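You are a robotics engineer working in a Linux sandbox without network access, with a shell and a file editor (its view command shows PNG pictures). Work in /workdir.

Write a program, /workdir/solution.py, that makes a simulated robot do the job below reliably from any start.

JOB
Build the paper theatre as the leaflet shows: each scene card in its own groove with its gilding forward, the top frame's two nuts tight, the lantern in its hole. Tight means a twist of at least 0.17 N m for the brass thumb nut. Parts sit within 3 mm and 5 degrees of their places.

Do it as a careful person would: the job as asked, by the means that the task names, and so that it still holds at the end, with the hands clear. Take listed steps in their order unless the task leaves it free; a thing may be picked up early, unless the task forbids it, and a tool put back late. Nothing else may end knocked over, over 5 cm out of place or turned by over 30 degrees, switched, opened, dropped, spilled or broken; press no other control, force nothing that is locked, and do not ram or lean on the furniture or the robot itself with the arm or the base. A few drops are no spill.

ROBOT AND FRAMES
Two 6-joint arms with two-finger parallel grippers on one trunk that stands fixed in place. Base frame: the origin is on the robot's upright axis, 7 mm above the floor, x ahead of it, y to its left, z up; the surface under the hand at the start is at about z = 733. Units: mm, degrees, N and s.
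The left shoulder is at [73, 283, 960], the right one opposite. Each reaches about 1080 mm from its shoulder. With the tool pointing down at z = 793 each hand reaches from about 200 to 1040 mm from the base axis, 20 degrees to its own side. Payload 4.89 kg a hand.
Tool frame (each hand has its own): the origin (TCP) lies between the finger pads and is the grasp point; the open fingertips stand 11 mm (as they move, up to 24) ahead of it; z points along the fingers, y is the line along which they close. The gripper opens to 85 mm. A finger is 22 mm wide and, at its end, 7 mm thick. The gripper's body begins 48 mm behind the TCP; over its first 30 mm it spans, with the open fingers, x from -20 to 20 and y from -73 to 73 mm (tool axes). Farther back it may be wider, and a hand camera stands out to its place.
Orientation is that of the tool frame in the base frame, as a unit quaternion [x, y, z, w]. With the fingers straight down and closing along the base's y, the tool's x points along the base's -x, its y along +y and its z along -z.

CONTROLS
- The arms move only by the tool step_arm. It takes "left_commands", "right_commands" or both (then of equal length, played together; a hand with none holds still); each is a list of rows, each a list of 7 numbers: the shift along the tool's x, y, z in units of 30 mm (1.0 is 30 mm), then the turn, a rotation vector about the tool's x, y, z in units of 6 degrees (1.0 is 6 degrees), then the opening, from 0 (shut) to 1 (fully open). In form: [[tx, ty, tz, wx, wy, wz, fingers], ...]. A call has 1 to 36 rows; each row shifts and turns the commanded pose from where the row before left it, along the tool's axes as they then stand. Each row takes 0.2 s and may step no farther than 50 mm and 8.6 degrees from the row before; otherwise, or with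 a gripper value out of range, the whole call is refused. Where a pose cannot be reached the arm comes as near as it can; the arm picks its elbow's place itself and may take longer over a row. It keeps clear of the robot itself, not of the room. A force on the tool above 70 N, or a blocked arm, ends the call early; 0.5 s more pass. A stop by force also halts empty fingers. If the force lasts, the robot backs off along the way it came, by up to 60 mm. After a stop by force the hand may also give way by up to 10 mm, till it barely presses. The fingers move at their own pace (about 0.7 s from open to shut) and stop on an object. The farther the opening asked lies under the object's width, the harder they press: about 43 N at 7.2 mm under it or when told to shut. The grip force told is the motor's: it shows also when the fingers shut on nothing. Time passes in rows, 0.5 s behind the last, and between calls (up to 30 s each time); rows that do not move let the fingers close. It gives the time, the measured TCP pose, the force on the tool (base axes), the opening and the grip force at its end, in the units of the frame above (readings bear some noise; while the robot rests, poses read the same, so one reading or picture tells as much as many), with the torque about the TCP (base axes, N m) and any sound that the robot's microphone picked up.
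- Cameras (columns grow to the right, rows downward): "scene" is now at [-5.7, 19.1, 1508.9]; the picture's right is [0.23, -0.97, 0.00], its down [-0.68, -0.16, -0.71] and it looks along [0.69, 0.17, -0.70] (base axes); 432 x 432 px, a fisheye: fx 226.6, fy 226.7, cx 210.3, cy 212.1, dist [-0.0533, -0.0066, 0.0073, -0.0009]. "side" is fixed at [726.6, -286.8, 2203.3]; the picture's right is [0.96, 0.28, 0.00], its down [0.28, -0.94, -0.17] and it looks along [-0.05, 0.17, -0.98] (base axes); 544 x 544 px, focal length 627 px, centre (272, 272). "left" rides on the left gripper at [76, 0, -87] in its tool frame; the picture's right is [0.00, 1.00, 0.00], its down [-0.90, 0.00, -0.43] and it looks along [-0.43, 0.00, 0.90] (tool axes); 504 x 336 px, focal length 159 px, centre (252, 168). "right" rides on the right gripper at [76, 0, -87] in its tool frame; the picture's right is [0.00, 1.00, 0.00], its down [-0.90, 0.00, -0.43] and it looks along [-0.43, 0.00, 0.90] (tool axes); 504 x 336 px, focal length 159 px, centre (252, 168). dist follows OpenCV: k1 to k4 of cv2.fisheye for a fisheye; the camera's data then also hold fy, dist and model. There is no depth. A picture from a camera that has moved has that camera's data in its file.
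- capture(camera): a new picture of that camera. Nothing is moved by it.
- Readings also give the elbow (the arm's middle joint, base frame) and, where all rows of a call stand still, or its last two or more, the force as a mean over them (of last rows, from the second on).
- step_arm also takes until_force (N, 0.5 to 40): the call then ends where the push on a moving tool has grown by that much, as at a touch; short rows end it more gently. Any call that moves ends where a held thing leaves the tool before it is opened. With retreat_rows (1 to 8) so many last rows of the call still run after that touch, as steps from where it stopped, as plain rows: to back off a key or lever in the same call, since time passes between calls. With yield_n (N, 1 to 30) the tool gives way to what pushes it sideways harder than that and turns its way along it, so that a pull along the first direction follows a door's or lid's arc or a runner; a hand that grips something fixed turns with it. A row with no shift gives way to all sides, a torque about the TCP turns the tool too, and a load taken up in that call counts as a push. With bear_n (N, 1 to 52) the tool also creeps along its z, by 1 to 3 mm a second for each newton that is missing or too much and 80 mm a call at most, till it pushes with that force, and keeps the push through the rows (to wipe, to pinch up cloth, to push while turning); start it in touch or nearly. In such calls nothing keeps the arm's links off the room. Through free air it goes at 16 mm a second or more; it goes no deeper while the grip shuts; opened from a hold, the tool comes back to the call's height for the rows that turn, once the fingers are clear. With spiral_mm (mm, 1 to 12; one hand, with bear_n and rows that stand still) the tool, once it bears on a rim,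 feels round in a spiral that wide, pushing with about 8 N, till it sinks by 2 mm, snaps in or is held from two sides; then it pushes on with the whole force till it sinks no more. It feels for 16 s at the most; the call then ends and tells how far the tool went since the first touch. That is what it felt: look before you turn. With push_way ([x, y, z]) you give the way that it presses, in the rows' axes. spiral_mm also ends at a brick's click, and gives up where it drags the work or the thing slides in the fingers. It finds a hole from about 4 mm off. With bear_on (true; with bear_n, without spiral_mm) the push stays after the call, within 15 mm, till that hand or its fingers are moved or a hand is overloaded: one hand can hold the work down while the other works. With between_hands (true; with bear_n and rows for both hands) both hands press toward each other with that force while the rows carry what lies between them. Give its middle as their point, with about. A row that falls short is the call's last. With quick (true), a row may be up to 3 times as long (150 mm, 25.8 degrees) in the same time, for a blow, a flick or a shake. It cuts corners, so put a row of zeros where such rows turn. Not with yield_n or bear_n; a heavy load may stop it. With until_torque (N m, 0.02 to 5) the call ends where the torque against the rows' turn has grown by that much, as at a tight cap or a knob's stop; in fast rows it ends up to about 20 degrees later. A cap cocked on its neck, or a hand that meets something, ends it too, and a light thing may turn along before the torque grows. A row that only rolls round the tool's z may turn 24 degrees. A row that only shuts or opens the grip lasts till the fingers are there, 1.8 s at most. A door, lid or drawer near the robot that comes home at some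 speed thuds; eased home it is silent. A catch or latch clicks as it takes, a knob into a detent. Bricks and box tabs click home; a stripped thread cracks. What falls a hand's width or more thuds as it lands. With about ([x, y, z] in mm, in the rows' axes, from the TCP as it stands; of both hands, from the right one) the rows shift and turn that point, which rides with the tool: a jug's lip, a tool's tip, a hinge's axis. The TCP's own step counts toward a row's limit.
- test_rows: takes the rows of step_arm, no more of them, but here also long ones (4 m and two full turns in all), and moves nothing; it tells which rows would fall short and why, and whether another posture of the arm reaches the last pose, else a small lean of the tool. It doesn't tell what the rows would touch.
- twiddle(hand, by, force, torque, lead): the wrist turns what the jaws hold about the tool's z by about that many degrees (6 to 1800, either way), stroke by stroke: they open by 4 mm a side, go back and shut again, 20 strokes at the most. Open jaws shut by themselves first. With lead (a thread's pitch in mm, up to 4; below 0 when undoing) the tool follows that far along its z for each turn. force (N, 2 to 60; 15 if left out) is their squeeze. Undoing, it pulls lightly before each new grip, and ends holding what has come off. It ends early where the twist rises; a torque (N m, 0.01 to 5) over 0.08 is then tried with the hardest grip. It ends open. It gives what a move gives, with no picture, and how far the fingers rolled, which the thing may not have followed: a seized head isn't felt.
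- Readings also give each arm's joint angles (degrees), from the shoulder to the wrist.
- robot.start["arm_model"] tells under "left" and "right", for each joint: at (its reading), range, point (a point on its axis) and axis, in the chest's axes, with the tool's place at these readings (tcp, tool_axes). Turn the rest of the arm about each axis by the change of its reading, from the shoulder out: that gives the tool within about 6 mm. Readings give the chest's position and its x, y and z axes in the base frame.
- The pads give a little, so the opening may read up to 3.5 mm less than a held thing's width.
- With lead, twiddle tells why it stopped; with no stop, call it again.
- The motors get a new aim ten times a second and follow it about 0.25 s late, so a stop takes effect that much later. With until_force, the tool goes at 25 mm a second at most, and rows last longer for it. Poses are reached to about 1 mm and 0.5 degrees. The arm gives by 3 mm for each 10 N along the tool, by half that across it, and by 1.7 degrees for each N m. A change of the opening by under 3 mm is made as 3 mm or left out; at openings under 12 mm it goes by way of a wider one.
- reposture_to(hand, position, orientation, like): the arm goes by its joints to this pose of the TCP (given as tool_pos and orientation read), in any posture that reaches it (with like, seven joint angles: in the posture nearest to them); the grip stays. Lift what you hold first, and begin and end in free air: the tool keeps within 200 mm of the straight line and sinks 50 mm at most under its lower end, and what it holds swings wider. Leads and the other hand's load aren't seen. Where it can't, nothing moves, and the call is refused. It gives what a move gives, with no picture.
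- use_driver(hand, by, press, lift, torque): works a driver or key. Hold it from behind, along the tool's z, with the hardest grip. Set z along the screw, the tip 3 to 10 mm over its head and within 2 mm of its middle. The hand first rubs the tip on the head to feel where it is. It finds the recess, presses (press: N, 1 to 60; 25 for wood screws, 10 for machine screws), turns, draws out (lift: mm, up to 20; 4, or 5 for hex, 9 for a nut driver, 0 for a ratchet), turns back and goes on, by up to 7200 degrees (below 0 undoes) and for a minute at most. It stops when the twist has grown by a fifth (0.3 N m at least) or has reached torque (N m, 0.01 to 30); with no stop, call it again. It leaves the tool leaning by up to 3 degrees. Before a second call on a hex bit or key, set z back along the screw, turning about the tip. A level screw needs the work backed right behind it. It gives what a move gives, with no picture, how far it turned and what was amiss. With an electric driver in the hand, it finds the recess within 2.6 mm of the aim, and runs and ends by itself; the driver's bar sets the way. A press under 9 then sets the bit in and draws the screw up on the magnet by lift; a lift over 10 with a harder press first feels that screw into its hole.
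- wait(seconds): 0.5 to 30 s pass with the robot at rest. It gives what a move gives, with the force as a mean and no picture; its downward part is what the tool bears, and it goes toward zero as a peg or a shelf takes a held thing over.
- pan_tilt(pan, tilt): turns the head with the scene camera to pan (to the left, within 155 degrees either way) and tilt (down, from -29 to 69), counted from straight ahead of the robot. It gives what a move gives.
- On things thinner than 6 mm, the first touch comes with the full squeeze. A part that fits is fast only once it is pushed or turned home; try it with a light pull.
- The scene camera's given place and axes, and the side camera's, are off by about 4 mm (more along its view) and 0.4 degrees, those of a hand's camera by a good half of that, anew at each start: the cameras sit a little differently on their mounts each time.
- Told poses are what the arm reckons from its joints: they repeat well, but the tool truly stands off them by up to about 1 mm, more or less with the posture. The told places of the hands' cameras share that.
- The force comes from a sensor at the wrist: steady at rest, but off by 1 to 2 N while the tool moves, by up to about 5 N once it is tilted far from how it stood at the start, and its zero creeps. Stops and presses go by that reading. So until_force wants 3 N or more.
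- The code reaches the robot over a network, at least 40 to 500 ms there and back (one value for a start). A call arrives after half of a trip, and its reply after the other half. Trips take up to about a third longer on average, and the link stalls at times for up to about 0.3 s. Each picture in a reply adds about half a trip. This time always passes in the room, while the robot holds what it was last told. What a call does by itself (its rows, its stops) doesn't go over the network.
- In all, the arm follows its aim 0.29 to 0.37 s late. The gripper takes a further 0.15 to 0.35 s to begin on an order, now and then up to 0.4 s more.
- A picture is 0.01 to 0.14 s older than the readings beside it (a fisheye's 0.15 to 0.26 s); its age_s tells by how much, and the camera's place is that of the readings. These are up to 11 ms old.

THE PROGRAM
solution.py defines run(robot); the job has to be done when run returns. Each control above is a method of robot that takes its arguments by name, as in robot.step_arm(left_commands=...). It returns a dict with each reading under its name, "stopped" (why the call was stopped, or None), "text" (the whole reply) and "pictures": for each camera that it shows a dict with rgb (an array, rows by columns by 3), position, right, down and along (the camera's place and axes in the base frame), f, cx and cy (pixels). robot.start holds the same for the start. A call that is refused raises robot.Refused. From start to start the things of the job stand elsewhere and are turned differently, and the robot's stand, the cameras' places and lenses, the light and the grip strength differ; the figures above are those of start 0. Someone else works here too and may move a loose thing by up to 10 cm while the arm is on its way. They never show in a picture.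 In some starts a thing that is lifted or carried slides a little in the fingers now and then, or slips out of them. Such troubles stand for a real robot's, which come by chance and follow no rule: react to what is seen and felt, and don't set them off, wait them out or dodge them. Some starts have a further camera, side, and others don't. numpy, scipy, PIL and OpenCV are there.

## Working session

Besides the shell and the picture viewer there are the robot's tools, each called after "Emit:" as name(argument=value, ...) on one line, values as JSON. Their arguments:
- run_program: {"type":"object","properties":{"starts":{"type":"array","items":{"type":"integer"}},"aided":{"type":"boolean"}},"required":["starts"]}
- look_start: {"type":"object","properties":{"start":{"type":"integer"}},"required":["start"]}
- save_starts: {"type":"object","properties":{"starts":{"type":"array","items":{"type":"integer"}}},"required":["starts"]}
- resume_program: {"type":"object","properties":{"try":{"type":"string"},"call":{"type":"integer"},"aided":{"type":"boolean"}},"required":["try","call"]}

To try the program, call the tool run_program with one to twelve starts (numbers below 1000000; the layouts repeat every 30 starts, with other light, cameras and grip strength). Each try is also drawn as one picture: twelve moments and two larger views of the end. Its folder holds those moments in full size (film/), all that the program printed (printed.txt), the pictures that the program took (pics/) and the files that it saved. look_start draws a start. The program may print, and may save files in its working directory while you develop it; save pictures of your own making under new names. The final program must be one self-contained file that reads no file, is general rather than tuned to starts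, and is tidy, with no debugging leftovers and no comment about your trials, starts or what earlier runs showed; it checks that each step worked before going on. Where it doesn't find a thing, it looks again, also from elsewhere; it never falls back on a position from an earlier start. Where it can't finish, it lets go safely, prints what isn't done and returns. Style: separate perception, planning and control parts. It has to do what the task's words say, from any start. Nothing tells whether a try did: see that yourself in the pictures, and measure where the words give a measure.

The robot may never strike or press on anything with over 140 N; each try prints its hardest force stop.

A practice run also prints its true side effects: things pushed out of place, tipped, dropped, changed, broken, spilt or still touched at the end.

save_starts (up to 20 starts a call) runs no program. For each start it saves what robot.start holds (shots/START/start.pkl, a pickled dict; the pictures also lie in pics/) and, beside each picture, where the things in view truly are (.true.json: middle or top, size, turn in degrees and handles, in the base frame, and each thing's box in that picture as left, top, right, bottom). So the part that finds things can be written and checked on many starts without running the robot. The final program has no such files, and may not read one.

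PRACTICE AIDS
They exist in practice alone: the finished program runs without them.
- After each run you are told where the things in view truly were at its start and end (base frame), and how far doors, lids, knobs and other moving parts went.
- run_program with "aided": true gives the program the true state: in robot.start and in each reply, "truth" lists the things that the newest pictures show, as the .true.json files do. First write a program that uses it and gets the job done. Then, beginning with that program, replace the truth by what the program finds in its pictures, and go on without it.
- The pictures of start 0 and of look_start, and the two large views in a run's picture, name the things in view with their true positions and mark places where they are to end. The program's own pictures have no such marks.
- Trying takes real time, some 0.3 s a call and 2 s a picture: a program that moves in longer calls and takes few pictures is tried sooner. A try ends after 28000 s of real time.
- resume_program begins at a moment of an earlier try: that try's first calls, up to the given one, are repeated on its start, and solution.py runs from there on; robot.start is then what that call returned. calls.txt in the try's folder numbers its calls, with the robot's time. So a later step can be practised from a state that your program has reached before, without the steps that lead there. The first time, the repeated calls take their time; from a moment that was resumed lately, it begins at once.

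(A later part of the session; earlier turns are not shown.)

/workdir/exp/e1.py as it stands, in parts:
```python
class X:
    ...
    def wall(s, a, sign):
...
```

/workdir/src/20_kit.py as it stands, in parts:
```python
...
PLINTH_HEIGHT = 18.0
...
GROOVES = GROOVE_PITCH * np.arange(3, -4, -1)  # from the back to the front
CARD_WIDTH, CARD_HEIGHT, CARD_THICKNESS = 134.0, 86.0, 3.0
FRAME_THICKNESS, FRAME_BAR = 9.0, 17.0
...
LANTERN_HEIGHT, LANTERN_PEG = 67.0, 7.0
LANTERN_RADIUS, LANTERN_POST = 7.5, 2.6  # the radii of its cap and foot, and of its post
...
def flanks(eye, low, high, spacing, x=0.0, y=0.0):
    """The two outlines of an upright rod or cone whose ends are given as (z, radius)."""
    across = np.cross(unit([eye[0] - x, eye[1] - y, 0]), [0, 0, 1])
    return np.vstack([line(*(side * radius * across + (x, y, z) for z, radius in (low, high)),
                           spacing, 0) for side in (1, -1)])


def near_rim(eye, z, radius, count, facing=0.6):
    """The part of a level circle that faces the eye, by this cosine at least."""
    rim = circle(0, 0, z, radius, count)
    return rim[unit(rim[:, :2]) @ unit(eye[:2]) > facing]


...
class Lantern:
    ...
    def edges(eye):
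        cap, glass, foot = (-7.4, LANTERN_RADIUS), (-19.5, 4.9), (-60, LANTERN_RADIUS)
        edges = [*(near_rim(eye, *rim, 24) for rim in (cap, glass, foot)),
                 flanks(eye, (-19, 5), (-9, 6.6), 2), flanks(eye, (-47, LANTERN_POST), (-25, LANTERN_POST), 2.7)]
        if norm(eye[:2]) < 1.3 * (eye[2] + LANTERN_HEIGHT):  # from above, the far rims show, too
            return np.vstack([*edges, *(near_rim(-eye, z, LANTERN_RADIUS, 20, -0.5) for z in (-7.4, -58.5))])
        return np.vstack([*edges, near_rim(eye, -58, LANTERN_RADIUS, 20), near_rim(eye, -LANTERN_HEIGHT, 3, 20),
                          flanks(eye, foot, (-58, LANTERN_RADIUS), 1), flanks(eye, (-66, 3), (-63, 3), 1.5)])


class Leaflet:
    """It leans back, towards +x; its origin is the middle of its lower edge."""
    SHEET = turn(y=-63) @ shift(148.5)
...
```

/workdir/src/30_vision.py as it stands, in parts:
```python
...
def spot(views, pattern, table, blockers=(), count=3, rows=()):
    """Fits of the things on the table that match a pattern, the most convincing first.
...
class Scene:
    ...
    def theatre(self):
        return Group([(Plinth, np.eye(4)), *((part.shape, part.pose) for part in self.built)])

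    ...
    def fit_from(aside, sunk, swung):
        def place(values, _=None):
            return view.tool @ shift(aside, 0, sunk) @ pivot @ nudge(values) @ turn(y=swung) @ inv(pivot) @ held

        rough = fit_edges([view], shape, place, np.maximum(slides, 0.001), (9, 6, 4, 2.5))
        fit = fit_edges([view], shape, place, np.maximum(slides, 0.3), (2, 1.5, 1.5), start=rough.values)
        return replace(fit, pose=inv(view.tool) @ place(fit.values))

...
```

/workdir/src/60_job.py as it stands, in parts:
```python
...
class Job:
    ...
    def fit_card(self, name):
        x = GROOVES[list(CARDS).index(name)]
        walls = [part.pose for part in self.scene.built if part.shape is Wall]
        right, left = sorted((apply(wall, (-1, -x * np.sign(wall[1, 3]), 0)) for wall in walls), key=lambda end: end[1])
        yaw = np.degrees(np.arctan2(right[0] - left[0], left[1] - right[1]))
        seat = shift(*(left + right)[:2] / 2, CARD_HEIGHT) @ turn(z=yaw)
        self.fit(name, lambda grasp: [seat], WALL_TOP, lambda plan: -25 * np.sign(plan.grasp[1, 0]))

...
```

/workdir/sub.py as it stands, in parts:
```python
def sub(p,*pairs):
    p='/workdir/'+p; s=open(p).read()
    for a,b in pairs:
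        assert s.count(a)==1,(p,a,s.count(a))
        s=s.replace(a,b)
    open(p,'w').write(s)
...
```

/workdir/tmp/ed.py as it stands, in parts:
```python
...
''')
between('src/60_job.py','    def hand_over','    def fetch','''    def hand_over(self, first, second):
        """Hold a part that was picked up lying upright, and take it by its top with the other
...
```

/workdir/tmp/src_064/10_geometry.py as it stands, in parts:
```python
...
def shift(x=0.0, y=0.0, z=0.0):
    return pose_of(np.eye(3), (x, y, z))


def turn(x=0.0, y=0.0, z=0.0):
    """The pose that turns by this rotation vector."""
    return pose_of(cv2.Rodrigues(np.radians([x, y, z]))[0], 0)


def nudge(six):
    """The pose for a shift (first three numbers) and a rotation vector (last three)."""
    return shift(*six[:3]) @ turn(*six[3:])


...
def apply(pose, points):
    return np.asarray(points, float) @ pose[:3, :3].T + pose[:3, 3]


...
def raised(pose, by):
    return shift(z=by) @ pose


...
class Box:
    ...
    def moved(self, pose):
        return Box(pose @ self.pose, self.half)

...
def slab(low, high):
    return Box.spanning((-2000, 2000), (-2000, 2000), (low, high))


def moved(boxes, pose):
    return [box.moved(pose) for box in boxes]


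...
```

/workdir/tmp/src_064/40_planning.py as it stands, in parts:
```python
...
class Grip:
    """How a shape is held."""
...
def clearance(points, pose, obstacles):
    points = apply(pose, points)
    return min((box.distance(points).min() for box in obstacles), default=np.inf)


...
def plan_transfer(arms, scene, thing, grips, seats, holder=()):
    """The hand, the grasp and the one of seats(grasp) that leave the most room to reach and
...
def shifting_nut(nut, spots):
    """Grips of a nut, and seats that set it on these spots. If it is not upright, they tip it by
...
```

```bash
cd /workdir && cat src/40_planning.py src/50_control.py
```

```text
# ======================================================================================
# Planning: reach, clearance and the choice of hand and grasp
# ======================================================================================


WIDEST_HEADING = 170.0  # the wrist never turns the camera through the back


class Kinematics:
    def __init__(self, start, side):
        model = start["arm_model"][side]
        chest = pose_of(np.array(start["chest axes"]).T, start["chest position"])
        real = norm(model["axis"], axis=1) > 0
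        self.rest, self.limits = np.array(model["at"])[real], np.array(model["range"])[real]
        self.points = apply(chest, model["point"])[real]
        self.axes = (np.array(model["axis"]) @ chest[:3, :3].T)[real]
        self.tool = chest @ pose_of(np.array(model["tool_axes"]).T, model["tcp"])

    def forward(self, joints):
        """The tool's pose and its Jacobian (turns weighted as at 300 mm)."""
        chain, lines = np.eye(4), []
        for axis, point, angle in zip(self.axes, self.points, joints - self.rest):
            lines.append((chain[:3, :3] @ axis, apply(chain, point)))
            chain = chain @ shift(*point) @ turn(*(axis * angle)) @ shift(*-point)
        tool = chain @ self.tool
        axes, points = map(np.array, zip(*lines))
        return tool, np.c_[np.cross(axes, tool[:3, 3] - points), 300 * axes].T

    def slack(self, goal):
        """Degrees left to the nearest joint limit, a straight elbow included; -1 if out of reach."""
        joints = self.rest.copy()
        for _ in range(30):
            tool, jacobian = self.forward(joints)
            spin = cv2.Rodrigues(goal[:3, :3] @ tool[:3, :3].T)[0].ravel()
            error = np.r_[goal[:3, 3] - tool[:3, 3], 300 * spin]
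            if norm(error) < 1:
                return min((joints - self.limits[:, 0]).min(), (self.limits[:, 1] - joints).min())
            step = np.degrees(np.linalg.solve(jacobian.T @ jacobian + 25 * np.eye(6), jacobian.T @ error))
            joints = np.clip(joints + step * min(1, 25 / np.abs(step).max()), *self.limits.T)
        return -1.0


@dataclass
class Grip:
    """How a shape is held."""
    width: float  # of the part between the pads
    opening: float  # of the fingers as they come
    release: float  # of the fingers as they leave
    depth: float  # of the fingertips below the part's top
    lift: float  # that takes the part clear of its rack and its neighbours
    places: list  # (x, y, yaw of the tool) in the part's frame
    leans: tuple
    slides: tuple  # how far the part may shift along and turn about the tool's axes
    short: float = -5.0  # the hand ends at least this far above where it would seat the part
    tolerance: float = 1.8  # of the width
    rolls: tuple = (0,)  # of the tool about its own axis

    def fits(self, opening):
        return abs(opening - self.width) < self.tolerance

    def poses(self):
        """The tool's poses in the part's frame."""
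        for (x, y, yaw), lean, roll in itertools.product(self.places, self.leans, self.rolls):
            corner = 11 * np.sin(np.radians(abs(lean)))
            tips = shift(x, y, corner - self.depth) @ pointing_down(yaw, lean)
            yield tips @ turn(z=roll) @ shift(z=-tip_reach(self.width))


def all_round(step):
    return [(0, 0, yaw) for yaw in range(-180, 180, step)]


GRIPS = {
    Wall: Grip(14, 34, 24, 30, 90, [(0, 28, -90), (0, -28, 90)], (0, 10, 20), (1, 0, 4, 0, 4, 0)),
    Card: Grip(3, 22, 12.5, 12, 90, [(0, 15, -90), (0, -15, 90)], (0, 8), (0.8, 0, 3, 0, 4, 0),
               short=3),
    Frame: Grip(FRAME_BAR, 37, 27, 7.5, 40, [(x, 0, yaw) for x in (57.5, -57.5) for yaw in (90, -90)],
                (0, 8, 16, -8, -16), (2, 0, 4, 4, 4, 0)),
    Nut: Grip(2 * NUT_RADIUS, 42, 34, 10, 40, all_round(15), (0, 10, 20), (0.3, 0, 4, 0, 0, 0)),
    Lantern: Grip(2 * LANTERN_RADIUS, 35, 27, 20, 40, all_round(30), (0, 10, 20), (0.3, 0, 4, 4, 4, 0)),
}
RESCUE_SLIDES = (2, 0.5, 2, 3, 3, 3)


def seating_grips(thing):
    """The grips with which a thing can be put straight into its seat."""
    grip = GRIPS[thing.shape]
    if not thing.upright:
        return []
    if thing.fallen and thing.shape in (Wall, Card):  # it may lean on its neighbour
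        return [replace(grip, depth=depth) for depth in (grip.depth, 12, 6)]
    return [grip]


def rescue_grips(kind):
    """The grips with which a fallen part can be picked up: the lantern by its post, a wall or
    card by the faces at one end, and a card by a side bar with one finger in its window."""
    shape, slides, grips = SHAPES[kind], RESCUE_SLIDES, []
    if shape is Lantern:
        grips += [Grip(2 * LANTERN_POST, 16, 20, 51.5, 40, [(x, 0, yaw)], (sense * lean,), slides, tolerance=4)
                  for yaw, sense in ((0, 1), (180, -1)) for x, lean in ((2, 70), (3.5, 80))]
    if shape in (Wall, Card):
        width, length, height = 2 * shape.boxes[0].half
        grips += [Grip(width, width + 12, width + 10, height - 18, 40,
                       [(0, side * (length / 2 - 14), 90 * side)], (lean,), slides)
                  for side in (1, -1) for lean in (-60, -72)]
    if kind in SIDE_BARS:
        width, depth = SIDE_BARS[kind]
        for face, side, lean in itertools.product((1, -1), (1, -1), (55, 72, 89)):
            place = face * (11 * np.cos(np.radians(lean)) - 4), side * (CARD_WIDTH - width) / 2, 0
            grips.append(Grip(width, width + 18, width + 10, depth + 23, 40, [place], (-lean * face,),
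                              slides, tolerance=4))
    return grips


def heading(tool):
    """The yaw of a tool that points down; 0 has the camera on the robot's side."""
    return np.degrees(np.arctan2(-tool[0, 1], tool[1, 1]))


@cache
def hand_points(*openings):
    return np.vstack([box.surface(7) for box in sum(map(finger_boxes, openings), WRIST_BOXES)])


def clearance(points, pose, obstacles):
    points = apply(pose, points)
    return min((box.distance(points).min() for box in obstacles), default=np.inf)


def stand_off(thing, tool, distance=45):
    """Where the hand comes from to grip a thing: from above, or along the fingers if it has fallen."""
    return tool @ shift(z=-distance) if thing.fallen else raised(tool, distance)


def cruising(tool, plinth, load):
    """The same pose, high enough to take the fingers and their load (boxes in the tool frame)
    over the studs, even if the load sags."""
    hang = tip_reach(0)
    for box in load:
        corners = box.surface(np.inf) @ tool[:3, :3].T
        hang = max(hang, 8 + (0.1 * norm(corners[:, :2], axis=1) - corners[:, 2]).max())
    return raised(tool, max(0, plinth[2, 3] + STUD_TOP + 12 + hang - tool[2, 3]))


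@dataclass
class Plan:
    arm: object
    grip: Grip
    grasp: np.ndarray  # the tool in the part's frame
    seat: np.ndarray  # the part's goal in the plinth's frame
    merit: float


def plan_transfer(arms, scene, thing, grips, seats, holder=()):
    """The hand, the grasp and the one of seats(grasp) that leave the most room to reach and
    to pass things by, or None. holder gives the boxes of a hand that holds the thing."""
    obstacles, best = scene.boxes(but=[thing]) + scene.fixtures, None
    around = [*obstacles, *holder]
    if thing.fallen:  # the fingers may touch what it lies on
        supports = [*moved(scene.theatre.boxes, scene.plinth), *scene.fixtures, slab(-50, -2).moved(scene.table)]
        around = moved(supports, shift(z=-8)) + scene.loose_boxes(but=[thing])
    for grip, grasp in ((grip, grasp) for grip in grips for grasp in grip.poses()):
        pick, load = thing.stance @ grasp, moved(thing.shape.boxes, inv(grasp))
        passed = [pick, stand_off(thing, pick)] if thing.fallen else [pick]
        room = min(clearance(hand_points(grip.opening, grip.width), pose, around) for pose in passed)
        for seat in seats(grasp) if room > 2 and abs(heading(pick)) <= WIDEST_HEADING else ():
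            put = scene.plinth @ seat @ grasp
            merit = min(room, 12) / 6 - max(tilt_of(pick), tilt_of(put)) / 10
            merit -= (abs(heading(pick)) + abs(heading(put))) / 360
            if abs(heading(put)) > WIDEST_HEADING or (best and merit + 1.5 < best.merit):
                continue
            room_to_put = clearance(hand_points(grip.release), raised(put, max(grip.short, 0)), obstacles)
            if room_to_put < -1.5:
                continue
            merit += min(room_to_put - 5, 0) / 2
            poses = [pick, put, *(cruising(pose, scene.plinth, load) for pose in (pick, put))]
            for arm in arms:
                slack = min(arm.kinematics.slack(pose) for pose in poses)
                crossing = max(0, -arm.sign * pick[1, 3] / 100 - 1)
                total = merit + min(slack, 45) / 30 - crossing - 2 * scene.times_missed(arm.side, pick)
                if slack > 6 and (best is None or total > best.merit):
                    best = Plan(arm, grip, grasp, seat, total)
    return best


def facing_robot(seats):
    """Seats for a round part, turned so that the hand comes from the robot's side."""
    return lambda grasp: [seat @ turn(z=yaw - heading(grasp))
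                          for seat in seats for yaw in (0, 30, -30, 60, -60)]


def shifting_lantern(lantern, spots):
    """Grips of a lying lantern, by its post or by its two ends, and seats that lay it on these spots."""
    sides = [(*apply(turn(z=yaw), (4 - abs(yaw) / 10, 0, 0))[:2], yaw) for yaw in (0, 20, -20)]
    post = Grip(2 * LANTERN_POST, 14, 20, 42, 40, sides, (60, 75, 90, 105, 120), RESCUE_SLIDES,
                short=0, tolerance=4, rolls=(0, 180))
    ends = replace(post, width=LANTERN_HEIGHT, opening=77, release=77, depth=44.5, leans=(90,), rolls=(90, -90))
    lying = postures([LANTERN_RADIUS], (90, -90, 135, -135), [90], -LANTERN_HEIGHT / 2)
    return [post, replace(post, depth=55), ends], lambda grasp: [
        spot @ posture @ turn(z=-yaw_of(grasp @ turn(y=-90))) for spot in spots for posture in lying]


def shifting_nut(nut, spots):
    """Grips of a nut, and seats that set it on these spots. If it is not upright, they tip it by
    about a quarter turn: from its head onto its rim, or from its rim onto its boss."""
    if nut.upright:
        return [GRIPS[Nut]], facing_robot([raised(spot, NUT_HEIGHT) for spot in spots])
    grip = replace(GRIPS[Nut], depth=7.5, leans=(-165,), slides=RESCUE_SLIDES, short=0)
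    if tilt_of(nut.pose) > 45:
        grip = replace(grip, depth=13, leans=(-75, -90), places=[(-4, 0, 0)])
    tools = [raised(spot, NUT_RADIUS) @ pointing_down(yaw, -65) @ shift(z=-tip_reach(grip.width))
             for spot in spots for yaw in (115, -115)]
    return [grip], lambda grasp: [tool @ inv(grasp) for tool in tools]


def plan_shifting(arms, scene, thing):
    """How to set a small part down in front of the plinth, where both hands get at it; or None."""
    if shifting := {Nut: shifting_nut, Lantern: shifting_lantern}.get(thing.shape):
        spots, boxes = [shift(-135, y, -PLINTH_HEIGHT) for y in (0, -50, 50)], scene.boxes(but=[thing])
        free = [spot for spot in spots if clearance(spot[None, :3, 3], scene.plinth, boxes) > 35]
        return plan_transfer(arms, scene, thing, *shifting(thing, free))
    return None


def plan_hand_over(arms, scene, thing, seats):
    """A plan for one hand to pick up a lying part and hold it upright in mid-air, and one for
    the other hand to take it from there to its seat; or None."""
    ahead = inv(scene.plinth) @ shift(scene.plinth[0, 3] - 100, 0, scene.plinth[2, 3] + 250)
    without, pairs = replace(scene, loose=[other for other in scene.loose if other is not thing]), []
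    for (giver, taker), grip in itertools.product((arms, arms[::-1]), rescue_grips(thing.kind)):
        held_up = ahead @ turn(z=-65 * giver.sign - yaw_of(next(grip.poses()) @ turn(y=-90)))
        if first := plan_transfer([giver], scene, thing, [grip], lambda grasp: [held_up]):
            upright = Thing(thing.kind, scene.plinth @ held_up)
            hand = moved(finger_boxes(grip.release) + WRIST_BOXES, upright.pose @ first.grasp)
            if second := plan_transfer([taker], without, upright, seating_grips(upright), seats, hand):
                pairs.append((first, second))
    return max(pairs, key=lambda pair: pair[0].merit + pair[1].merit, default=None)


def hooking_path(wall, plan):
    """Poses of the tool that take its front finger down before a wall in a leaning pose, and
    then along with the wall's top edge, ever deeper, till the hand is over the wall's foot."""
    grip, foot = plan.grip, level(wall @ shift(z=-WALL_HEIGHT))
    spare = (grip.opening - grip.width) / 2
    tilts = np.linspace(tilt_of(wall), np.degrees(spare / WALL_HEIGHT), 5)
    edges = [apply(turn(y=-tilt), (-grip.width / 2, 0, WALL_HEIGHT)) for tilt in tilts]
    path = [shift(*edge) @ shift(grip.opening / 2, 0, grip.depth - depth)
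            for edge, depth in zip(edges, (4.5, 5, 8, 12, 16))]
    return [foot @ pose @ plan.grasp for pose in (shift(-4) @ path[0], *path)]


def plan_screwing(arms, nut):
    """The hand that best reaches straight down to a nut, and its pose there."""
    grasp = next(GRIPS[Nut].poses())
    poses = [shift(*apply(nut, grasp[:3, 3])) @ pointing_down(yaw) for yaw in (0, 45, -45)]
    slack, arm, pose = max(((min(arm.kinematics.slack(pose), arm.kinematics.slack(raised(pose, 40))), arm, pose)
                            for arm in arms for pose in poses), key=lambda choice: choice[0])
    if slack < 3:
        raise Trouble("no hand reaches straight down to a nut")
    return arm, pose


def within_reach(arm, pose):
    """The pose, drawn toward the arm's shoulder as far as needed."""
    for _ in range(40):
        if arm.kinematics.slack(pose) > 10:
            break
        pose = shift(*15 * unit((arm.kinematics.points[0] - pose[:3, 3]) * (1, 1, 0))) @ pose
    return pose


def blend(a, b, share):
    """A pose between two that point down, never turning through the back."""
    yaw = heading(a) + share * (heading(b) - heading(a))
    rest_a, rest_b = (turn(z=-heading(pose))[:3, :3] @ pose[:3, :3] for pose in (a, b))
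    lean = nudge(share * six_of(pose_of(rest_a.T @ rest_b, 0)))
    place = a[:3, 3] + share * (b[:3, 3] - a[:3, 3])
    return shift(*place) @ turn(z=yaw) @ pose_of(rest_a, 0) @ lean


def detour(scene, start, goal, load, obstacles):
    """Poses from start to goal that swing toward the robot as far as the obstacles require,
    and whether they clear them. load holds the boxes of what is carried, in the tool frame."""
    points = np.vstack([hand_points(40)[::6], *(box.surface(15) for box in load)])
    needed = min(20, *(clearance(points, pose, obstacles) - 1 for pose in (start, goal)))
    for back in range(0, 241, 40):
        way = shift(*-back * scene.plinth[:3, 0])
        stops = [start, way @ start, way @ blend(start, goal, 0.5), way @ goal, goal]
        passed = [blend(a, b, share) for a, b in zip(stops, stops[1:]) for share in (0.25, 0.5, 0.75, 1)]
        if min(clearance(points, pose, obstacles) for pose in passed) > needed:
            return stops, True
    return stops, False


def route(scene, start, goal, load, low=False):
    """Poses from start to goal that go over the theatre and keep off the leaflet.
    A low route goes round the theatre's front instead, if that way is free."""
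    if low:
        ends = [raised(pose, max(start[2, 3], goal[2, 3]) - pose[2, 3]) for pose in (start, goal)]
        stops, free = detour(scene, *ends, load, scene.boxes() + scene.fixtures)
        if free:
            return [*stops, goal]
    ends = [cruising(pose, scene.plinth, load) for pose in (start, goal)]
    leaflet = [box for thing in scene.known("leaflet") for box in thing.boxes]
    return [*detour(scene, *ends, load, leaflet)[0], goal]


# ======================================================================================
# Control: one arm's moves, grips and pictures
# ======================================================================================

FULL_OPENING = 85.0
LIGHT_SQUEEZE, HARD_SQUEEZE = 15, 60  # N


@dataclass
class Hold:
    """A thing in a hand, with its pose in the tool frame as picked up and as last measured."""
    thing: Thing
    grip: Grip
    picked: np.ndarray
    measured: np.ndarray


class Arm:
    def __init__(self, robot, readings, side):
        self.robot, self.readings, self.side = robot, readings, side
        self.sign = 1 if side == "left" else -1
        self.kinematics = Kinematics(robot.start, side)
        self.mount, self.roll, self.grey = CAMERA_MOUNT, 0.0, np.zeros(3)
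        self.asked_opening = min(self.opening, FULL_OPENING)
        self.hold = None

    @property
    def load(self):
        """The boxes of what the hand carries, in the tool frame."""
        return moved(self.hold.thing.shape.boxes, self.hold.measured) if self.hold else []

    @property
    def opening(self):
        return self.readings[f"{self.side}_grip_width"]

    @property
    def wrist(self):
        return self.readings[f"{self.side}_joint angles"][-1]

    @property
    def pose(self):
        rotation = Rotation.from_quat(self.readings[f"{self.side}_orientation"]).as_matrix()
        return pose_of(rotation, self.readings[f"{self.side}_tool_pos"]) @ turn(z=self.roll)

    def near(self, pose):
        distance, angle = gap_between(self.pose, pose)
        return distance < 6 and angle < 2.5

    def carries(self, shape):
        return self.hold is not None and self.hold.thing.shape is shape

    def call(self, control, **arguments):
        reply = getattr(self.robot, control)(**arguments)
        self.readings.update(reply)
        return reply

    def look(self):
        picture = self.call("capture", camera=self.side)["pictures"][self.side]
        axes = np.array([picture[name] for name in ("right", "down", "along")]).T
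        rotation = Rotation.from_matrix(axes @ CAMERA_MOUNT[:3, :3].T).as_matrix()
        tool = pose_of(rotation, self.pose[:3, 3]) @ turn(z=self.roll)
        centre = np.array([picture["cx"], picture["cy"]]) - 0.5
        return View(picture["rgb"].astype(np.float32), picture["f"], centre, tool, self.mount,
                    self.opening, self.grey)

    def rows_for(self, motion, stride, still=0):
        """Rows for a straight motion that is given in the gripper's axes."""
        six = six_of(turn(z=self.roll) @ motion @ turn(z=-self.roll))
        count = int(max(1, np.ceil(norm(six[:3]) / stride), np.ceil(norm(six[3:]) / 8)))
        grip = self.asked_opening / FULL_OPENING
        rows = [[*(turn(*(six[3:] * k / count))[:3, :3].T @ six[:3] / count / 30),
                 *(six[3:] / count / 6), grip] for k in range(count)]
        return np.array(rows + [[0] * 6 + [grip]] * still).tolist()

    def play(self, rows, **options):
        """Run rows; tells why they were stopped, or None."""
        for first in range(0, len(rows), 36):
            commands = {f"{self.side}_commands": rows[first:first + 36]}
            stopped = self.call("step_arm", **commands, **options)["stopped"]
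            if stopped and "left the tool" in stopped and self.hold:
                raise Slipped(f"the part slipped out of the {self.side} hand")
            if stopped:
                return stopped
        return None

    def move(self, *stops, stride=40.0):
        """Go through free air, straight from one pose to the next."""
        rows, here = [], self.pose
        for stop in stops:
            if max(gap_between(here, stop)) > 0.5:
                rows, here = rows + self.rows_for(inv(here) @ stop, stride, still=1), stop
        stopped = self.play(rows)
        if not stopped and not self.near(stops[-1]):  # a push had held it off its aim at the start
            stopped = self.play(self.rows_for(inv(self.pose) @ stops[-1], 5), until_force=8)
        if not self.near(stops[-1]):
            raise FellShort(f"the {self.side} hand fell short: {stopped or 'out of reach'}")

    def settle(self, goal, within=0.25):
        """Take out the error that the readings still show. The arm ignores very small steps,
        so each correction comes with a hop."""
        for _ in range(6):
            miss = goal[:3, 3] - self.pose[:3, 3]
            if max(norm(miss[:2]), abs(miss[2]) / 3, gap_between(self.pose, goal)[1] / 0.6) < within:
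                return
            self.move(raised(goal, 3), goal, stride=15)

    def creep(self, goal, force, stride=2.5):
        """Go slowly to a pose; True if a touch ended it."""
        return bool(self.play(self.rows_for(inv(self.pose) @ goal, stride), until_force=force))

    def lower(self, height, force, stride=1.0, way=(0, 0, -1)):
        """Creep down to a height of the TCP; True if a touch ended it."""
        distance = (height - self.pose[2, 3]) / way[2]
        return self.creep(shift(*distance * np.array(way)) @ self.pose, force, stride)

    def bear(self, force, **options):
        """Push straight down with a steady force."""
        way = (turn(z=self.roll)[:3, :3] @ -self.pose[2, :3]).tolist()
        self.play(self.rows_for(np.eye(4), 1.0, still=4), bear_n=force, push_way=way, **options)

    def sink(self, height, force=4, stride=1.0):
        """Go down to a height of the TCP, lightly pushing past what only brushes the load;
        True if something bars the way."""
        while self.pose[2, 3] > height + 1 and self.lower(height, force, stride):
            touched = self.pose[2, 3]
            if touched > height + 1:
                self.bear(5)
                if self.pose[2, 3] > touched - 1.5:
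                    return True
        return False

    def grip(self, opening):
        """Drive the fingers to an opening and wait till they rest."""
        self.asked_opening = float(np.clip(opening, 0, FULL_OPENING))
        self.play(self.rows_for(np.eye(4), 1.0, still=4))

    def twiddle(self, degrees, torque, squeeze):
        """Screw a nut down till the twist reaches the torque. Tells how far the fingers rolled
        and the twist that stopped them, 0 if none did."""
        reply = self.call("twiddle", hand=self.side, by=degrees, lead=THREAD_PITCH, torque=torque,
                          force=squeeze)
        self.asked_opening = self.opening
        stopped = reply["stopped"] or ""
        slipping = re.search(r"at about ([\d.]+) N m", stopped)
        twist = float(slipping[1]) if slipping else torque * ("rose to the torque" in stopped)
        return reply["fingers rolled"], twist

    def unwind(self, wrist):
        """Roll the tool back to a reading of the last joint."""
        sense = self.kinematics.axes[-1] @ self.kinematics.tool[:3, 2]
        half = turn(z=sense * (wrist - self.wrist) / 2)
        self.move(self.pose @ half, self.pose @ half @ half)
```

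```bash
cd /workdir && sed -n 595,638p src/30_vision.py
```

```text
        elif fit.support < 0.4 and fit.count > 100 * fit.support:
            raise Trouble("the theatre is not where it stood")

    def inspect(self, view, kind, seat):
        """A part's pose on the plinth, if the view shows it at or near its seat; else None."""
        shape = SHAPES[kind]
        self.update_plinth(view, moved(shape.boxes, self.plinth @ seat))
        floor = Box.spanning((-86, 86), (-100, 100), (0, 2))  # edges down there are the plinth's
        blockers = moved([*self.theatre.solid, floor], self.plinth)
        lifts = (0,) if shape in (Nut, Lantern) else (0, 6, 12)  # a small part's height is not seen
        fit = max((align([view], shape, raised(self.plinth @ seat, lift), (1, 1, 1.5, 0.5, 0.5, 0.7),
                         (3, 2, 1.5, 1.5), blockers) for lift in lifts), key=lambda fit: fit.merit)
        return inv(self.plinth) @ fit.pose if fit.support > 0.55 and fit.count > 10 else None


def measure_in_hand(view, shape, held, slides):
    """A part's pose in the tool frame, starting from how it was picked up; None if not seen."""
    pivot = shift(z=held[2, 3] + 5)

    def fit_from(aside, sunk, swung):
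        def place(values, _=None):
            return view.tool @ shift(aside, 0, sunk) @ pivot @ nudge(values) @ turn(y=swung) @ inv(pivot) @ held

        rough = fit_edges([view], shape, place, np.maximum(slides, 0.001), (9, 6, 4, 2.5))
        fit = fit_edges([view], shape, place, np.maximum(slides, 0.3), (2, 1.5, 1.5), start=rough.values)
        return replace(fit, pose=inv(view.tool) @ place(fit.values))

    best = max((fit_from(0, sunk, 0) for sunk in (0, 4)), key=lambda fit: fit.merit)
    if best.support < 0.8:
        asides = [0] if shape in (Nut, Lantern) else [0, 6, -6, 12, -12]  # small parts are gripped midway
        starts = [*itertools.product(asides, (-7, 0, 7, 14, 21), [0]),
                  *itertools.product([0], (0, 7, 14), slides[4] * np.array([1.2, -1.2, 2.4, -2.4]))]
        slid = [fit for fit in itertools.starmap(fit_from, starts) if fit.support > best.support + 0.15]
        best = max([best, *slid], key=lambda fit: fit.merit)
    return best.pose if best.support > 0.6 else None


def measure_between_hands(views, shape, guesses):
    """The pose of a part that one hand holds out to the other, from a view of each."""
    hands = [box.grown(1.5).moved(view.tool) for view in views for box in finger_boxes(view.opening)]
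    fits = [align(views, shape, guess, (2, 2, 2, 2, 2, 2), blockers=hands) for guess in guesses]
    return max(fits, key=lambda fit: fit.merit).pose
```

```bash
cd /workdir && cat > tmp/e.py <<'EOF'
from sub import *
sub('src/20_kit.py',
("CARD_WIDTH, CARD_HEIGHT, CARD_THICKNESS = 134.0, 86.0, 3.0","CARD_WIDTH, CARD_HEIGHT = 134.0, 86.0"),
("""        edges = [*(near_rim(eye, *rim, 24) for rim in (cap, glass, foot)),
                 flanks(eye, (-19, 5), (-9, 6.6), 2), flanks(eye, (-47, LANTERN_POST), (-25, LANTERN_POST), 2.7)]
        if norm(eye[:2]) < 1.3 * (eye[2] + LANTERN_HEIGHT):  # from above, the far rims show, too
            return np.vstack([*edges, *(near_rim(-eye, z, LANTERN_RADIUS, 20, -0.5) for z in (-7.4, -58.5))])
        return np.vstack([*edges, near_rim(eye, -58, LANTERN_RADIUS, 20), near_rim(eye, -LANTERN_HEIGHT, 3, 20),
                          flanks(eye, foot, (-58, LANTERN_RADIUS), 1), flanks(eye, (-66, 3), (-63, 3), 1.5)])
""","""        edges = [*(near_rim(eye, *rim, 24) for rim in (cap, glass, foot)),
                 flanks(eye, (-19, 5), (-9, 6.6), 2),
                 flanks(eye, (-47, LANTERN_POST), (-25, LANTERN_POST), 2.7)]
        if norm(eye[:2]) < 1.3 * (eye[2] + LANTERN_HEIGHT):  # from above, the far rims show, too
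            edges += [near_rim(-eye, z, LANTERN_RADIUS, 20, -0.5) for z in (-7.4, -58.5)]
        else:
            edges += [near_rim(eye, -58, LANTERN_RADIUS, 20), near_rim(eye, -LANTERN_HEIGHT, 3, 20),
                      flanks(eye, foot, (-58, LANTERN_RADIUS), 1), flanks(eye, (-66, 3), (-63, 3), 1.5)]
        return np.vstack(edges)
"""))
sub('src/30_vision.py',
("""    def fit_from(aside, sunk, swung):
        def place(values, _=None):
            return view.tool @ shift(aside, 0, sunk) @ pivot @ nudge(values) @ turn(y=swung) @ inv(pivot) @ held
""","""    def fit_from(aside, sunk, swung):
        def place(values, _=None):
            slide = pivot @ nudge(values) @ turn(y=swung) @ inv(pivot)
            return view.tool @ shift(aside, 0, sunk) @ slide @ held
"""))
sub('src/40_planning.py',
("""        grips += [Grip(2 * LANTERN_POST, 16, 20, 51.5, 40, [(x, 0, yaw)], (sense * lean,), slides, tolerance=4)
""","""        grips += [Grip(2 * LANTERN_POST, 16, 20, 51.5, 40, [(x, 0, yaw)], (sense * lean,), slides,
                       tolerance=4)
"""),
("""        supports = [*moved(scene.theatre.boxes, scene.plinth), *scene.fixtures, slab(-50, -2).moved(scene.table)]
""","""        table = slab(-50, -2).moved(scene.table)
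        supports = [*moved(scene.theatre.boxes, scene.plinth), *scene.fixtures, table]
"""),
("def shifting_lantern(lantern, spots):","def shifting_lantern(spots):"),
("""    ends = replace(post, width=LANTERN_HEIGHT, opening=77, release=77, depth=44.5, leans=(90,), rolls=(90, -90))
""","""    ends = replace(post, width=LANTERN_HEIGHT, opening=77, release=77, depth=44.5, leans=(90,),
                   rolls=(90, -90))
"""),
("""    if shifting := {Nut: shifting_nut, Lantern: shifting_lantern}.get(thing.shape):
        spots, boxes = [shift(-135, y, -PLINTH_HEIGHT) for y in (0, -50, 50)], scene.boxes(but=[thing])
        free = [spot for spot in spots if clearance(spot[None, :3, 3], scene.plinth, boxes) > 35]
        return plan_transfer(arms, scene, thing, *shifting(thing, free))
    return None
""","""    if thing.shape not in (Nut, Lantern):
        return None
    spots, boxes = [shift(-135, y, -PLINTH_HEIGHT) for y in (0, -50, 50)], scene.boxes(but=[thing])
    free = [spot for spot in spots if clearance(spot[None, :3, 3], scene.plinth, boxes) > 35]
    grips, seats = shifting_nut(thing, free) if thing.shape is Nut else shifting_lantern(free)
    return plan_transfer(arms, scene, thing, grips, seats)
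"""),
("""    slack, arm, pose = max(((min(arm.kinematics.slack(pose), arm.kinematics.slack(raised(pose, 40))), arm, pose)
                            for arm in arms for pose in poses), key=lambda choice: choice[0])
""","""    choices = [(min(arm.kinematics.slack(pose), arm.kinematics.slack(raised(pose, 40))), arm, pose)
               for arm in arms for pose in poses]
    slack, arm, pose = max(choices, key=lambda choice: choice[0])
"""))
sub('src/60_job.py',
("""        right, left = sorted((apply(wall, (-1, -x * np.sign(wall[1, 3]), 0)) for wall in walls), key=lambda end: end[1])
""","""        ends = [apply(wall, (-1, -x * np.sign(wall[1, 3]), 0)) for wall in walls]
        right, left = sorted(ends, key=lambda end: end[1])
"""))
EOF
PYTHONPATH=. python3 tmp/e.py && awk 'length>110 {print FILENAME": "FNR": "$0}' src/*.py; ./build.sh && sed -n 1,330p src/30_vision.py
```

```text
# ======================================================================================
# Perception: pictures, edge fitting and searching
# ======================================================================================


@dataclass
class View:
    """A hand camera's picture, with the tool's pose and opening at that moment."""
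    image: np.ndarray
    focal: float
    centre: np.ndarray
    tool: np.ndarray
    mount: np.ndarray
    opening: float
    grey: np.ndarray  # the plinth's log colour as this camera shows it

    @property
    def camera(self):
        return self.tool @ self.mount

    def pixels(self, in_camera):
        return self.centre + self.focal * in_camera[..., :2] / np.maximum(in_camera[..., 2:], 1e-3)

    def sample(self, pixels):
        pixels = np.clip(pixels, -1e4, 1e4).astype(np.float32)
        return cv2.remap(self.image, pixels[..., 0], pixels[..., 1], cv2.INTER_CUBIC,
                         borderMode=cv2.BORDER_REPLICATE)

    def shows(self, points, blockers=(), fingers=True):
        """Which points of the base frame are in the picture and not hidden."""
        in_camera = apply(inv(self.camera), points)
        pixels = self.pixels(in_camera)
        seen = (in_camera[..., 2] > 5) & (pixels > 3).all(-1)
        seen &= (pixels < np.array(self.image.shape[1::-1]) - 4).all(-1)
        if fingers:
            blockers = [*blockers, *(box.grown(1.5).moved(self.tool)
                                     for box in finger_boxes(self.opening))]
        for box in blockers:
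            seen[seen] = ~box.hides(self.camera[:3, 3], points[seen])
        return seen

    def tones(self, blockers=()):
        """The picture's log colours against the plinth's; NaN where the hand or a blocker shows."""
        tones = np.log(cv2.GaussianBlur(self.image, (0, 0), 0.7) + 12) - np.float32(self.grey)
        for box in [*blockers, *moved(finger_boxes(self.opening), self.tool)]:
            points = apply(inv(self.camera), box.surface(20))
            pixels = np.clip(self.pixels(points[points[:, 2] > 5]), -5000, 5000)
            if len(pixels) > 2:
                cv2.fillConvexPoly(tones, cv2.convexHull(pixels.astype(np.int32)), (np.nan,) * 3)
        return tones

    def tones_at(self, tones, in_camera):
        pixels = np.clip(self.pixels(in_camera), -1e4, 1e4).astype(np.float32)
        return cv2.remap(tones, pixels, None, cv2.INTER_LINEAR, borderValue=(np.nan,) * 3)


def strongest_edges(view, pixels, normals, bright, reach):
    """Offset along each normal and strength of the best edge within reach pixels."""
    at = np.arange(-reach - 1.5, reach + 1.6, 0.25)
    along = normals[:, None, ::-1] * [1, -1]
    middle = pixels[:, None] + at[:, None] * normals[:, None]
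    profile = sum(view.sample(middle + k * along) for k in (-1, 0, 1)) / 3
    slope, at = profile[:, 4:] - profile[:, :-4], at[2:-2]
    strength = norm(slope, axis=2) * (slope.sum(2) * bright[:, None] >= 0)
    peak = np.zeros(strength.shape, bool)
    peak[:, 3:-3] = (strength[:, 3:-3] >= strength[:, 2:-4]) & (strength[:, 3:-3] > strength[:, 4:-2])
    merit = peak * np.sqrt(strength) * np.exp(-0.5 * (at / reach) ** 2)
    rows, best = np.arange(len(pixels)), np.clip(merit.argmax(1), 3, len(at) - 4)
    a, b, c = (strength[rows, best + k] for k in (-2, 0, 2))
    offset = at[best] + 0.5 * np.clip(0.5 * (a - c) / np.minimum(a - 2 * b + c, -1e-6), -1, 1)
    return offset, b * peak[rows, best]


@dataclass
class Fit:
    values: np.ndarray  # the unknowns
    spread: np.ndarray  # their standard deviations
    support: float  # the share of visible edge samples that found their edge
    count: int  # the number of those samples
    pose: np.ndarray = None

    @property
    def merit(self):
        """Samples that found their edge less those that did not."""
        return self.count * (2 - 1 / max(self.support, 1e-3))


def fit_edges(views, shape, place, sigma, reaches, blockers=(), start=None):
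    """Find the unknowns for which the shape's edges lie on those of the pictures.
    place(values, view) is the shape's pose; sigma says how far from 0 the unknowns may be."""
    sigma = np.asarray(sigma, float)
    values = np.zeros(len(sigma)) if start is None else np.array(start, float)
    for reach in reaches:
        matches = [match_edges(view, shape, place(values, view), reach, blockers) for view in views]
        visible = sum(match[-1] for match in matches)

        def misses(trial):
            return np.concatenate([
                (view.pixels(apply(inv(view.camera) @ place(trial, view), points)) * normals).sum(1)
                - found for view, (points, normals, found, _) in zip(views, matches)])

        for _ in range(4):
            miss = misses(values)
            slopes = np.stack([(misses(values + 0.01 * step) - miss) / 0.01
                               for step in np.eye(len(sigma))], 1)
            scale = max(0.3, reach / 4)
            weights = 1 / (1 + (miss / scale) ** 2) / (2 * scale) ** 2
            stiffness = slopes.T @ (slopes * weights[:, None]) + np.diag(sigma ** -2)
            values = values - np.linalg.solve(stiffness, slopes.T @ (weights * miss) + values / sigma ** 2)
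    count = int((np.abs(misses(values)) < getattr(shape, "leeway", 0.6)).sum())
    return Fit(values, np.sqrt(np.diag(inv(stiffness))), count / max(visible, 1), count)


def match_edges(view, shape, pose, reach, blockers):
    """The shape's visible edge samples that have an edge near them in the picture: points,
    picture normals, the found edges' places along those, and the number of visible samples."""
    eye = apply(inv(pose), view.camera[:3, 3])
    edges = shape.edges(eye)
    own = [box.grown(-0.3).moved(pose) for box in getattr(shape, "solid", shape.boxes)]
    edges = edges[view.shows(apply(pose, edges[:, :3]), [*own, *blockers], shape is not OpenHand)]
    to_camera = inv(view.camera) @ pose
    pixels = view.pixels(apply(to_camera, edges[:, :3]))
    ahead = view.pixels(apply(to_camera, edges[:, :3] + edges[:, 3:6])) - pixels
    usable = norm(ahead, axis=1) > 0.05
    edges, pixels, normals = edges[usable], pixels[usable], unit(ahead[usable])[:, ::-1] * [1, -1]
    if not len(edges):
        return edges[:, :3], normals, np.zeros(0), 0
    offset, strength = strongest_edges(view, pixels, normals, edges[:, 6], reach)
    found = strength > 5
    return edges[found, :3], normals[found], ((pixels * normals).sum(1) + offset)[found], len(edges)


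def align(views, shape, guess, sigma, reaches=(4, 2.5, 1.5, 1.5), blockers=(), lying=np.eye(4)):
    """Refine the pose of a shape that is lying so against a guess. sigma bounds the shifts and
    turns in the guess's axes."""
    def place(values, _=None):
        return guess @ nudge(values) @ lying

    fit = fit_edges(views, shape, place, sigma, reaches, blockers)
    fit.pose = place(fit.values)
    return fit


def calibrate_mount(views):
    """The camera's true place on the gripper, from the open gripper's own outline."""
    def place(values, view):
        return view.camera @ inv(CAMERA_MOUNT @ nudge(values))

    best = None
    for start in np.vstack([np.zeros(3), 4 * np.eye(3), -4 * np.eye(3)]):
        fit = fit_edges(views, OpenHand, place, (4, 4, 4, 0.4, 0.4, 0.4), (10, 6, 3, 1.5, 1.5),
                        start=np.r_[start, 0, 0, 0])
        if best is None or fit.support > best.support:
            best = fit
        if best.support > 0.8:
            break
    if best.support < 0.5:
        raise Trouble("the hand camera does not show the gripper clearly")
    return CAMERA_MOUNT @ nudge(best.values)


def calibrate_roll(views, plinth):
    """How far the gripper is rolled against its readings, and the plinth's pose, from views
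    of the plinth taken some way apart."""
    def place(values, view):
        unroll = view.tool @ turn(z=-values[6]) @ inv(view.tool)
        return unroll @ plinth @ nudge(values[:6])

    fit = fit_edges(views, Plinth, place, (5, 5, 8, 0.1, 0.1, 2, 0.5), (5, 3, 2, 1.5, 1.5))
    if fit.support < 0.5:
        raise Trouble("the plinth is not where it seemed to be")
    return fit.values[6], plinth @ nudge(fit.values[:6])


def contrasts(pairs, weight=1.0):
    """Probes: two points whose colours are compared, and a weight."""
    pairs = np.reshape(pairs, (-1, 6))
    return np.c_[pairs, np.full(len(pairs), weight)]


def across(edges, inside, outside, weight=1.0):
    """Probes across edge samples, from their left (as seen from above) to their right."""
    left = np.cross([0, 0, 1], edges[:, 3:6])
    return contrasts(np.c_[edges[:, :3] + inside * left, edges[:, :3] - outside * left], weight)


def outline(corners, spacing):
    return np.vstack([line((*a, 0), (*b, 0), spacing, 10)
                      for a, b in zip(corners, corners[1:] + corners[:1])])


def colour_gap(a, b, lightness_weight):
    """How unlike two log colours are; their hue counts for more than their lightness."""
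    miss = a - np.float32(b)
    lightness = miss.mean(-1)
    return np.sqrt(np.maximum((miss ** 2).sum(-1) - (3 - lightness_weight ** 2) * lightness ** 2, 0))


def towards(colour, full):
    """Rates two log colours by how far the first goes beyond the second in one direction."""
    return lambda first, second: np.clip((first - second) @ np.float32(colour) / full, -1, 1)


def unlike(full):
    return lambda first, second: np.minimum(norm(first - second, axis=-1) / full, 1)


def painted(colour, tolerance):
    """Rates two log colours by how well the first matches this one and differs from the second."""
    return lambda first, second: (np.exp(-(colour_gap(first, colour, 0.3) / tolerance) ** 2)
                                  * np.minimum(colour_gap(first, second, 0.7) / 0.2, 1))


def postures(heights, yaws=(0,), pitches=(0,), pivot=0.0):
    """A shape's poses over a point of the table; pivot is the z of its own point that is there."""
    return [shift(z=height) @ turn(z=yaw) @ turn(y=pitch) @ shift(z=-pivot)
            for height, yaw, pitch in itertools.product(heights, yaws, pitches)]


@dataclass
class Pattern:
    """How a shape is told from its surroundings."""
    shape: type
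    postures: list
    probes: np.ndarray
    rate: object
    step: float  # of the search
    score: float  # the least score of the probes
    play: tuple  # how far the shape may be from where the probes fit best
    merit: float  # the least merit of its edge fit
    sure: float = 0.6  # the least score of the probes in all views at once
    racked: bool = False  # whether a rack hides its foot
    sweep: float = 1.4  # how far the search reaches, in heights of the camera
    ways: tuple = (np.eye(4),)  # in which the shape may lie that the probes do not tell apart

    def cover(self, table):
        return [slab(0, RACK_HEIGHT).moved(table)] * self.racked

    @property
    def points(self):
        return self.probes[:, :6].reshape(-1, 3)

    def scores(self, view, tones, in_camera):
        """A score for each set of the probes' points, given in the camera's frame."""
        seen, weights = view.tones_at(tones, in_camera), self.probes[:, 6]
        return np.nan_to_num(self.rate(seen[:, ::2], seen[:, 1::2])) @ weights / weights.clip(0).sum()


UPRIGHT = {pattern.shape: pattern for pattern in (
    Pattern(Plinth, postures([PLINTH_HEIGHT], range(-30, 31, 4)),
            across(outline(rectangle(86, 100), 25), 7, 7),
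            towards((-1, -1, -1), 0.9), 6, 0.4, (6, 6, 20, 0.1, 0.1, 3), 60),
    Pattern(Leaflet, postures([0], range(-30, 31, 3)),
            np.vstack([across(line((0, 210, 0), (0, -210, 0), 28, 10), 7, 9),
                       across(Leaflet.edges(None)[::8], 7, 9)]),
            towards((1, 1, 1), 0.9), 7, 0.25, (6, 8, 1, 0.1, 2, 2), 20),
    Pattern(Wall, postures([RACK_FLOOR + WALL_HEIGHT]),
            contrasts([(x, y + dy, 0, -4, y, 0) for y in GROOVES for x, dy in ((-4, 8), (-4, -8), (2, 0))]),
            towards((1, 1, 1), 1.8), 2, 0.4, (3, 3, 2, 0.3, 1.5, 1.5), 160, racked=True),
    Pattern(Card, postures([RACK_FLOOR + CARD_HEIGHT]),
            np.vstack([contrasts([(0, y, 0, x, y, 0) for y in range(-60, 61, 20) for x in (4.5, -4.5)]),
                       contrasts([(0, s * 63, 0, 0, s * 71, 0) for s in (1, -1)], 4),
                       contrasts([(0, y - 21, 0, 0, y, 0) for y in range(-42, 64, 21)], -2)]),
            unlike(0.45), 1.5, 0.25, (2, 4, 0.7, 0.2, 2.5, 0.5), 30, racked=True),
    Pattern(Frame, postures([FRAME_THICKNESS], range(-90, 90, 6)),
            np.vstack([across(outline(rectangle(66, 99), 28), 7, 7),
                       across(outline(rectangle(49, 56)[::-1], 28), 7, 7)]),
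            towards((1, 1, 1), 0.9), 6, 0.3, (6, 6, 2, 0.2, 0.2, 5), 60),
    Pattern(Nut, postures([NUT_HEIGHT]),
            np.vstack([across(circle(0, 0, 0, 12.5, 10), 4.5, 8), across(circle(0, 0, 0, 8, 5), 0, -8)]),
            towards((0.3, 1, -1), 0.35), 2.5, 0.5, (3, 3, 1, 0.1, 0.1, 0.1), 25),
    Pattern(Lantern, postures([RACK_FLOOR + LANTERN_HEIGHT]),
            np.vstack([across(circle(0, 0, z, LANTERN_RADIUS, 8), 4, 4) for z in (-7, -60)]),
            towards((-1, 0, 1), 0.2), 2, 0.7, (2, 2, 1, 1, 1, 0.1), 30))}
ROW_PLAY = 0.6  # how far a card may stand aside from where it is expected in its rack


def fallen_pattern(kind):
    """How a part is told that leans, lies on its side, or lies on something else."""
    pattern = replace(UPRIGHT[SHAPES[kind]], play=(6, 6, 6, 8, 8, 8), racked=False, sweep=0.8)
    on_top = PLINTH_HEIGHT + FRAME_TOP
    if kind == "frame":
        return replace(pattern, postures=postures([18, 35, on_top + 5], range(-90, 90, 6)))
    if kind == "nut":
        on_rim = postures([-6], range(0, 360, 30), [-90], -6)
        head = circle(0, 0, -6, NUT_RADIUS, 12)
        probes = np.vstack([across(head, 8, 8, 4), across(head, 4, 5), across(head, 1.5, 2.5)])
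        return replace(pattern, probes=probes, play=(4, 4, 7, 0.1, 0.1, 10), step=3.5, sure=0.76, merit=50,
                       postures=postures(np.array([0, RACK_HEIGHT, on_top]) + NUT_HEIGHT),
                       ways=(np.eye(4), Nut.UPTURNED, *on_rim))
    if kind == "wall":
        probes = np.vstack([
            across(line((7, -62, 0), (7, 62, 0), 16, 6), 3, 3),
            contrasts([(-4, y, 0, -4, y + 8, 0) for y in GROOVES], 2),
            contrasts([(3, y, 0, 3, y + 8, 0) for y in GROOVES], -1.5),
            contrasts([(7, s * 59, z, 7, s * 65, z) for s in (1, -1) for z in range(0, -91, -15)], 1.5)])
        return replace(pattern, probes=probes, rate=unlike(0.4), play=(4, 9, 3, 2, 4, 3),
                       postures=postures([RACK_HEIGHT - 3], (-5, 0, 5), range(-40, 1, 10), -WALL_HEIGHT))
    if kind == "lantern":
        yaws = range(0, 360, 12)
        probes = contrasts([(0, s * inner, z, 0, s * outer, z) for s in (1, -1) for z, inner, outer in
                            ((-11, 4, 9), (-17, 3, 8), (-27, 0, 5), (-42, 0, 5), (-57, 3, 10))]
                           + [(-6, 0, -10, -6, 0, -5), (-5, 0, -18, -5, 0, -24)])
        colours = 2 * (2 * [GLASS] + 3 * [PEWTER]) + 2 * [GLASS]
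        return replace(pattern, probes=probes, rate=painted(colours, 0.16), step=3, score=0.35, sure=0.68,
                       play=(5, 3, 4, 6, 30, 0.1),
                       postures=postures([LANTERN_RADIUS, RACK_HEIGHT + LANTERN_RADIUS], yaws, [90], -33)
                       + postures([RACK_HEIGHT], yaws, (64, 116), -33))
    ring = across(outline(rectangle(CARD_HEIGHT / 2, CARD_WIDTH / 2, CARD_HEIGHT / 2), 22), 5, 6)
    probes = contrasts(apply(turn(y=90), ring[:, :6].reshape(-1, 3)))
    if kind in SIDE_BARS:
        window = [(0, s * 62, z, 0, s * 30, z) for s in (1, -1) for z in (-38, -48)]
        probes = np.vstack([probes, contrasts(window, 1.5)])
    hue = np.array(CARDS[kind]) - np.mean(CARDS[kind])
    rate = painted(CARDS[kind] + 0.4 * hue, 0.18 + 0.35 * norm(hue))  # a face is richer than the top
    yaws, pitches = (-10, 0, 10), (-90, -70, -45, -25, 25, 45, 90, 103)
    return replace(pattern, probes=probes, rate=rate, step=4, score=0.25, sure=0.68, merit=100,
                   postures=postures([RACK_HEIGHT], yaws, pitches, -CARD_HEIGHT)
                   + postures([RACK_HEIGHT - 3], yaws, (-110, 110), -CARD_HEIGHT / 2))


def search(view, pattern, table, blockers, count, rows=()):
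    """The poses near the camera at which a pattern's probes fit best. If points are given as
    rows, only the lines through them along the table's x are searched."""
    above = shift(z=pattern.postures[0][2, 3])
    eye = apply(inv(table @ above), view.camera[:3, 3])
    span = np.arange(-pattern.sweep * eye[2], pattern.sweep * eye[2], pattern.step)
    lines = apply(inv(table), rows)[:, 1] if len(rows) else eye[1] + span
    cells = np.stack(np.meshgrid(eye[0] + span, lines, [0.0]), -1).reshape(-1, 3)
    cells = cells[view.shows(apply(table @ above, cells), fingers=False)]
```

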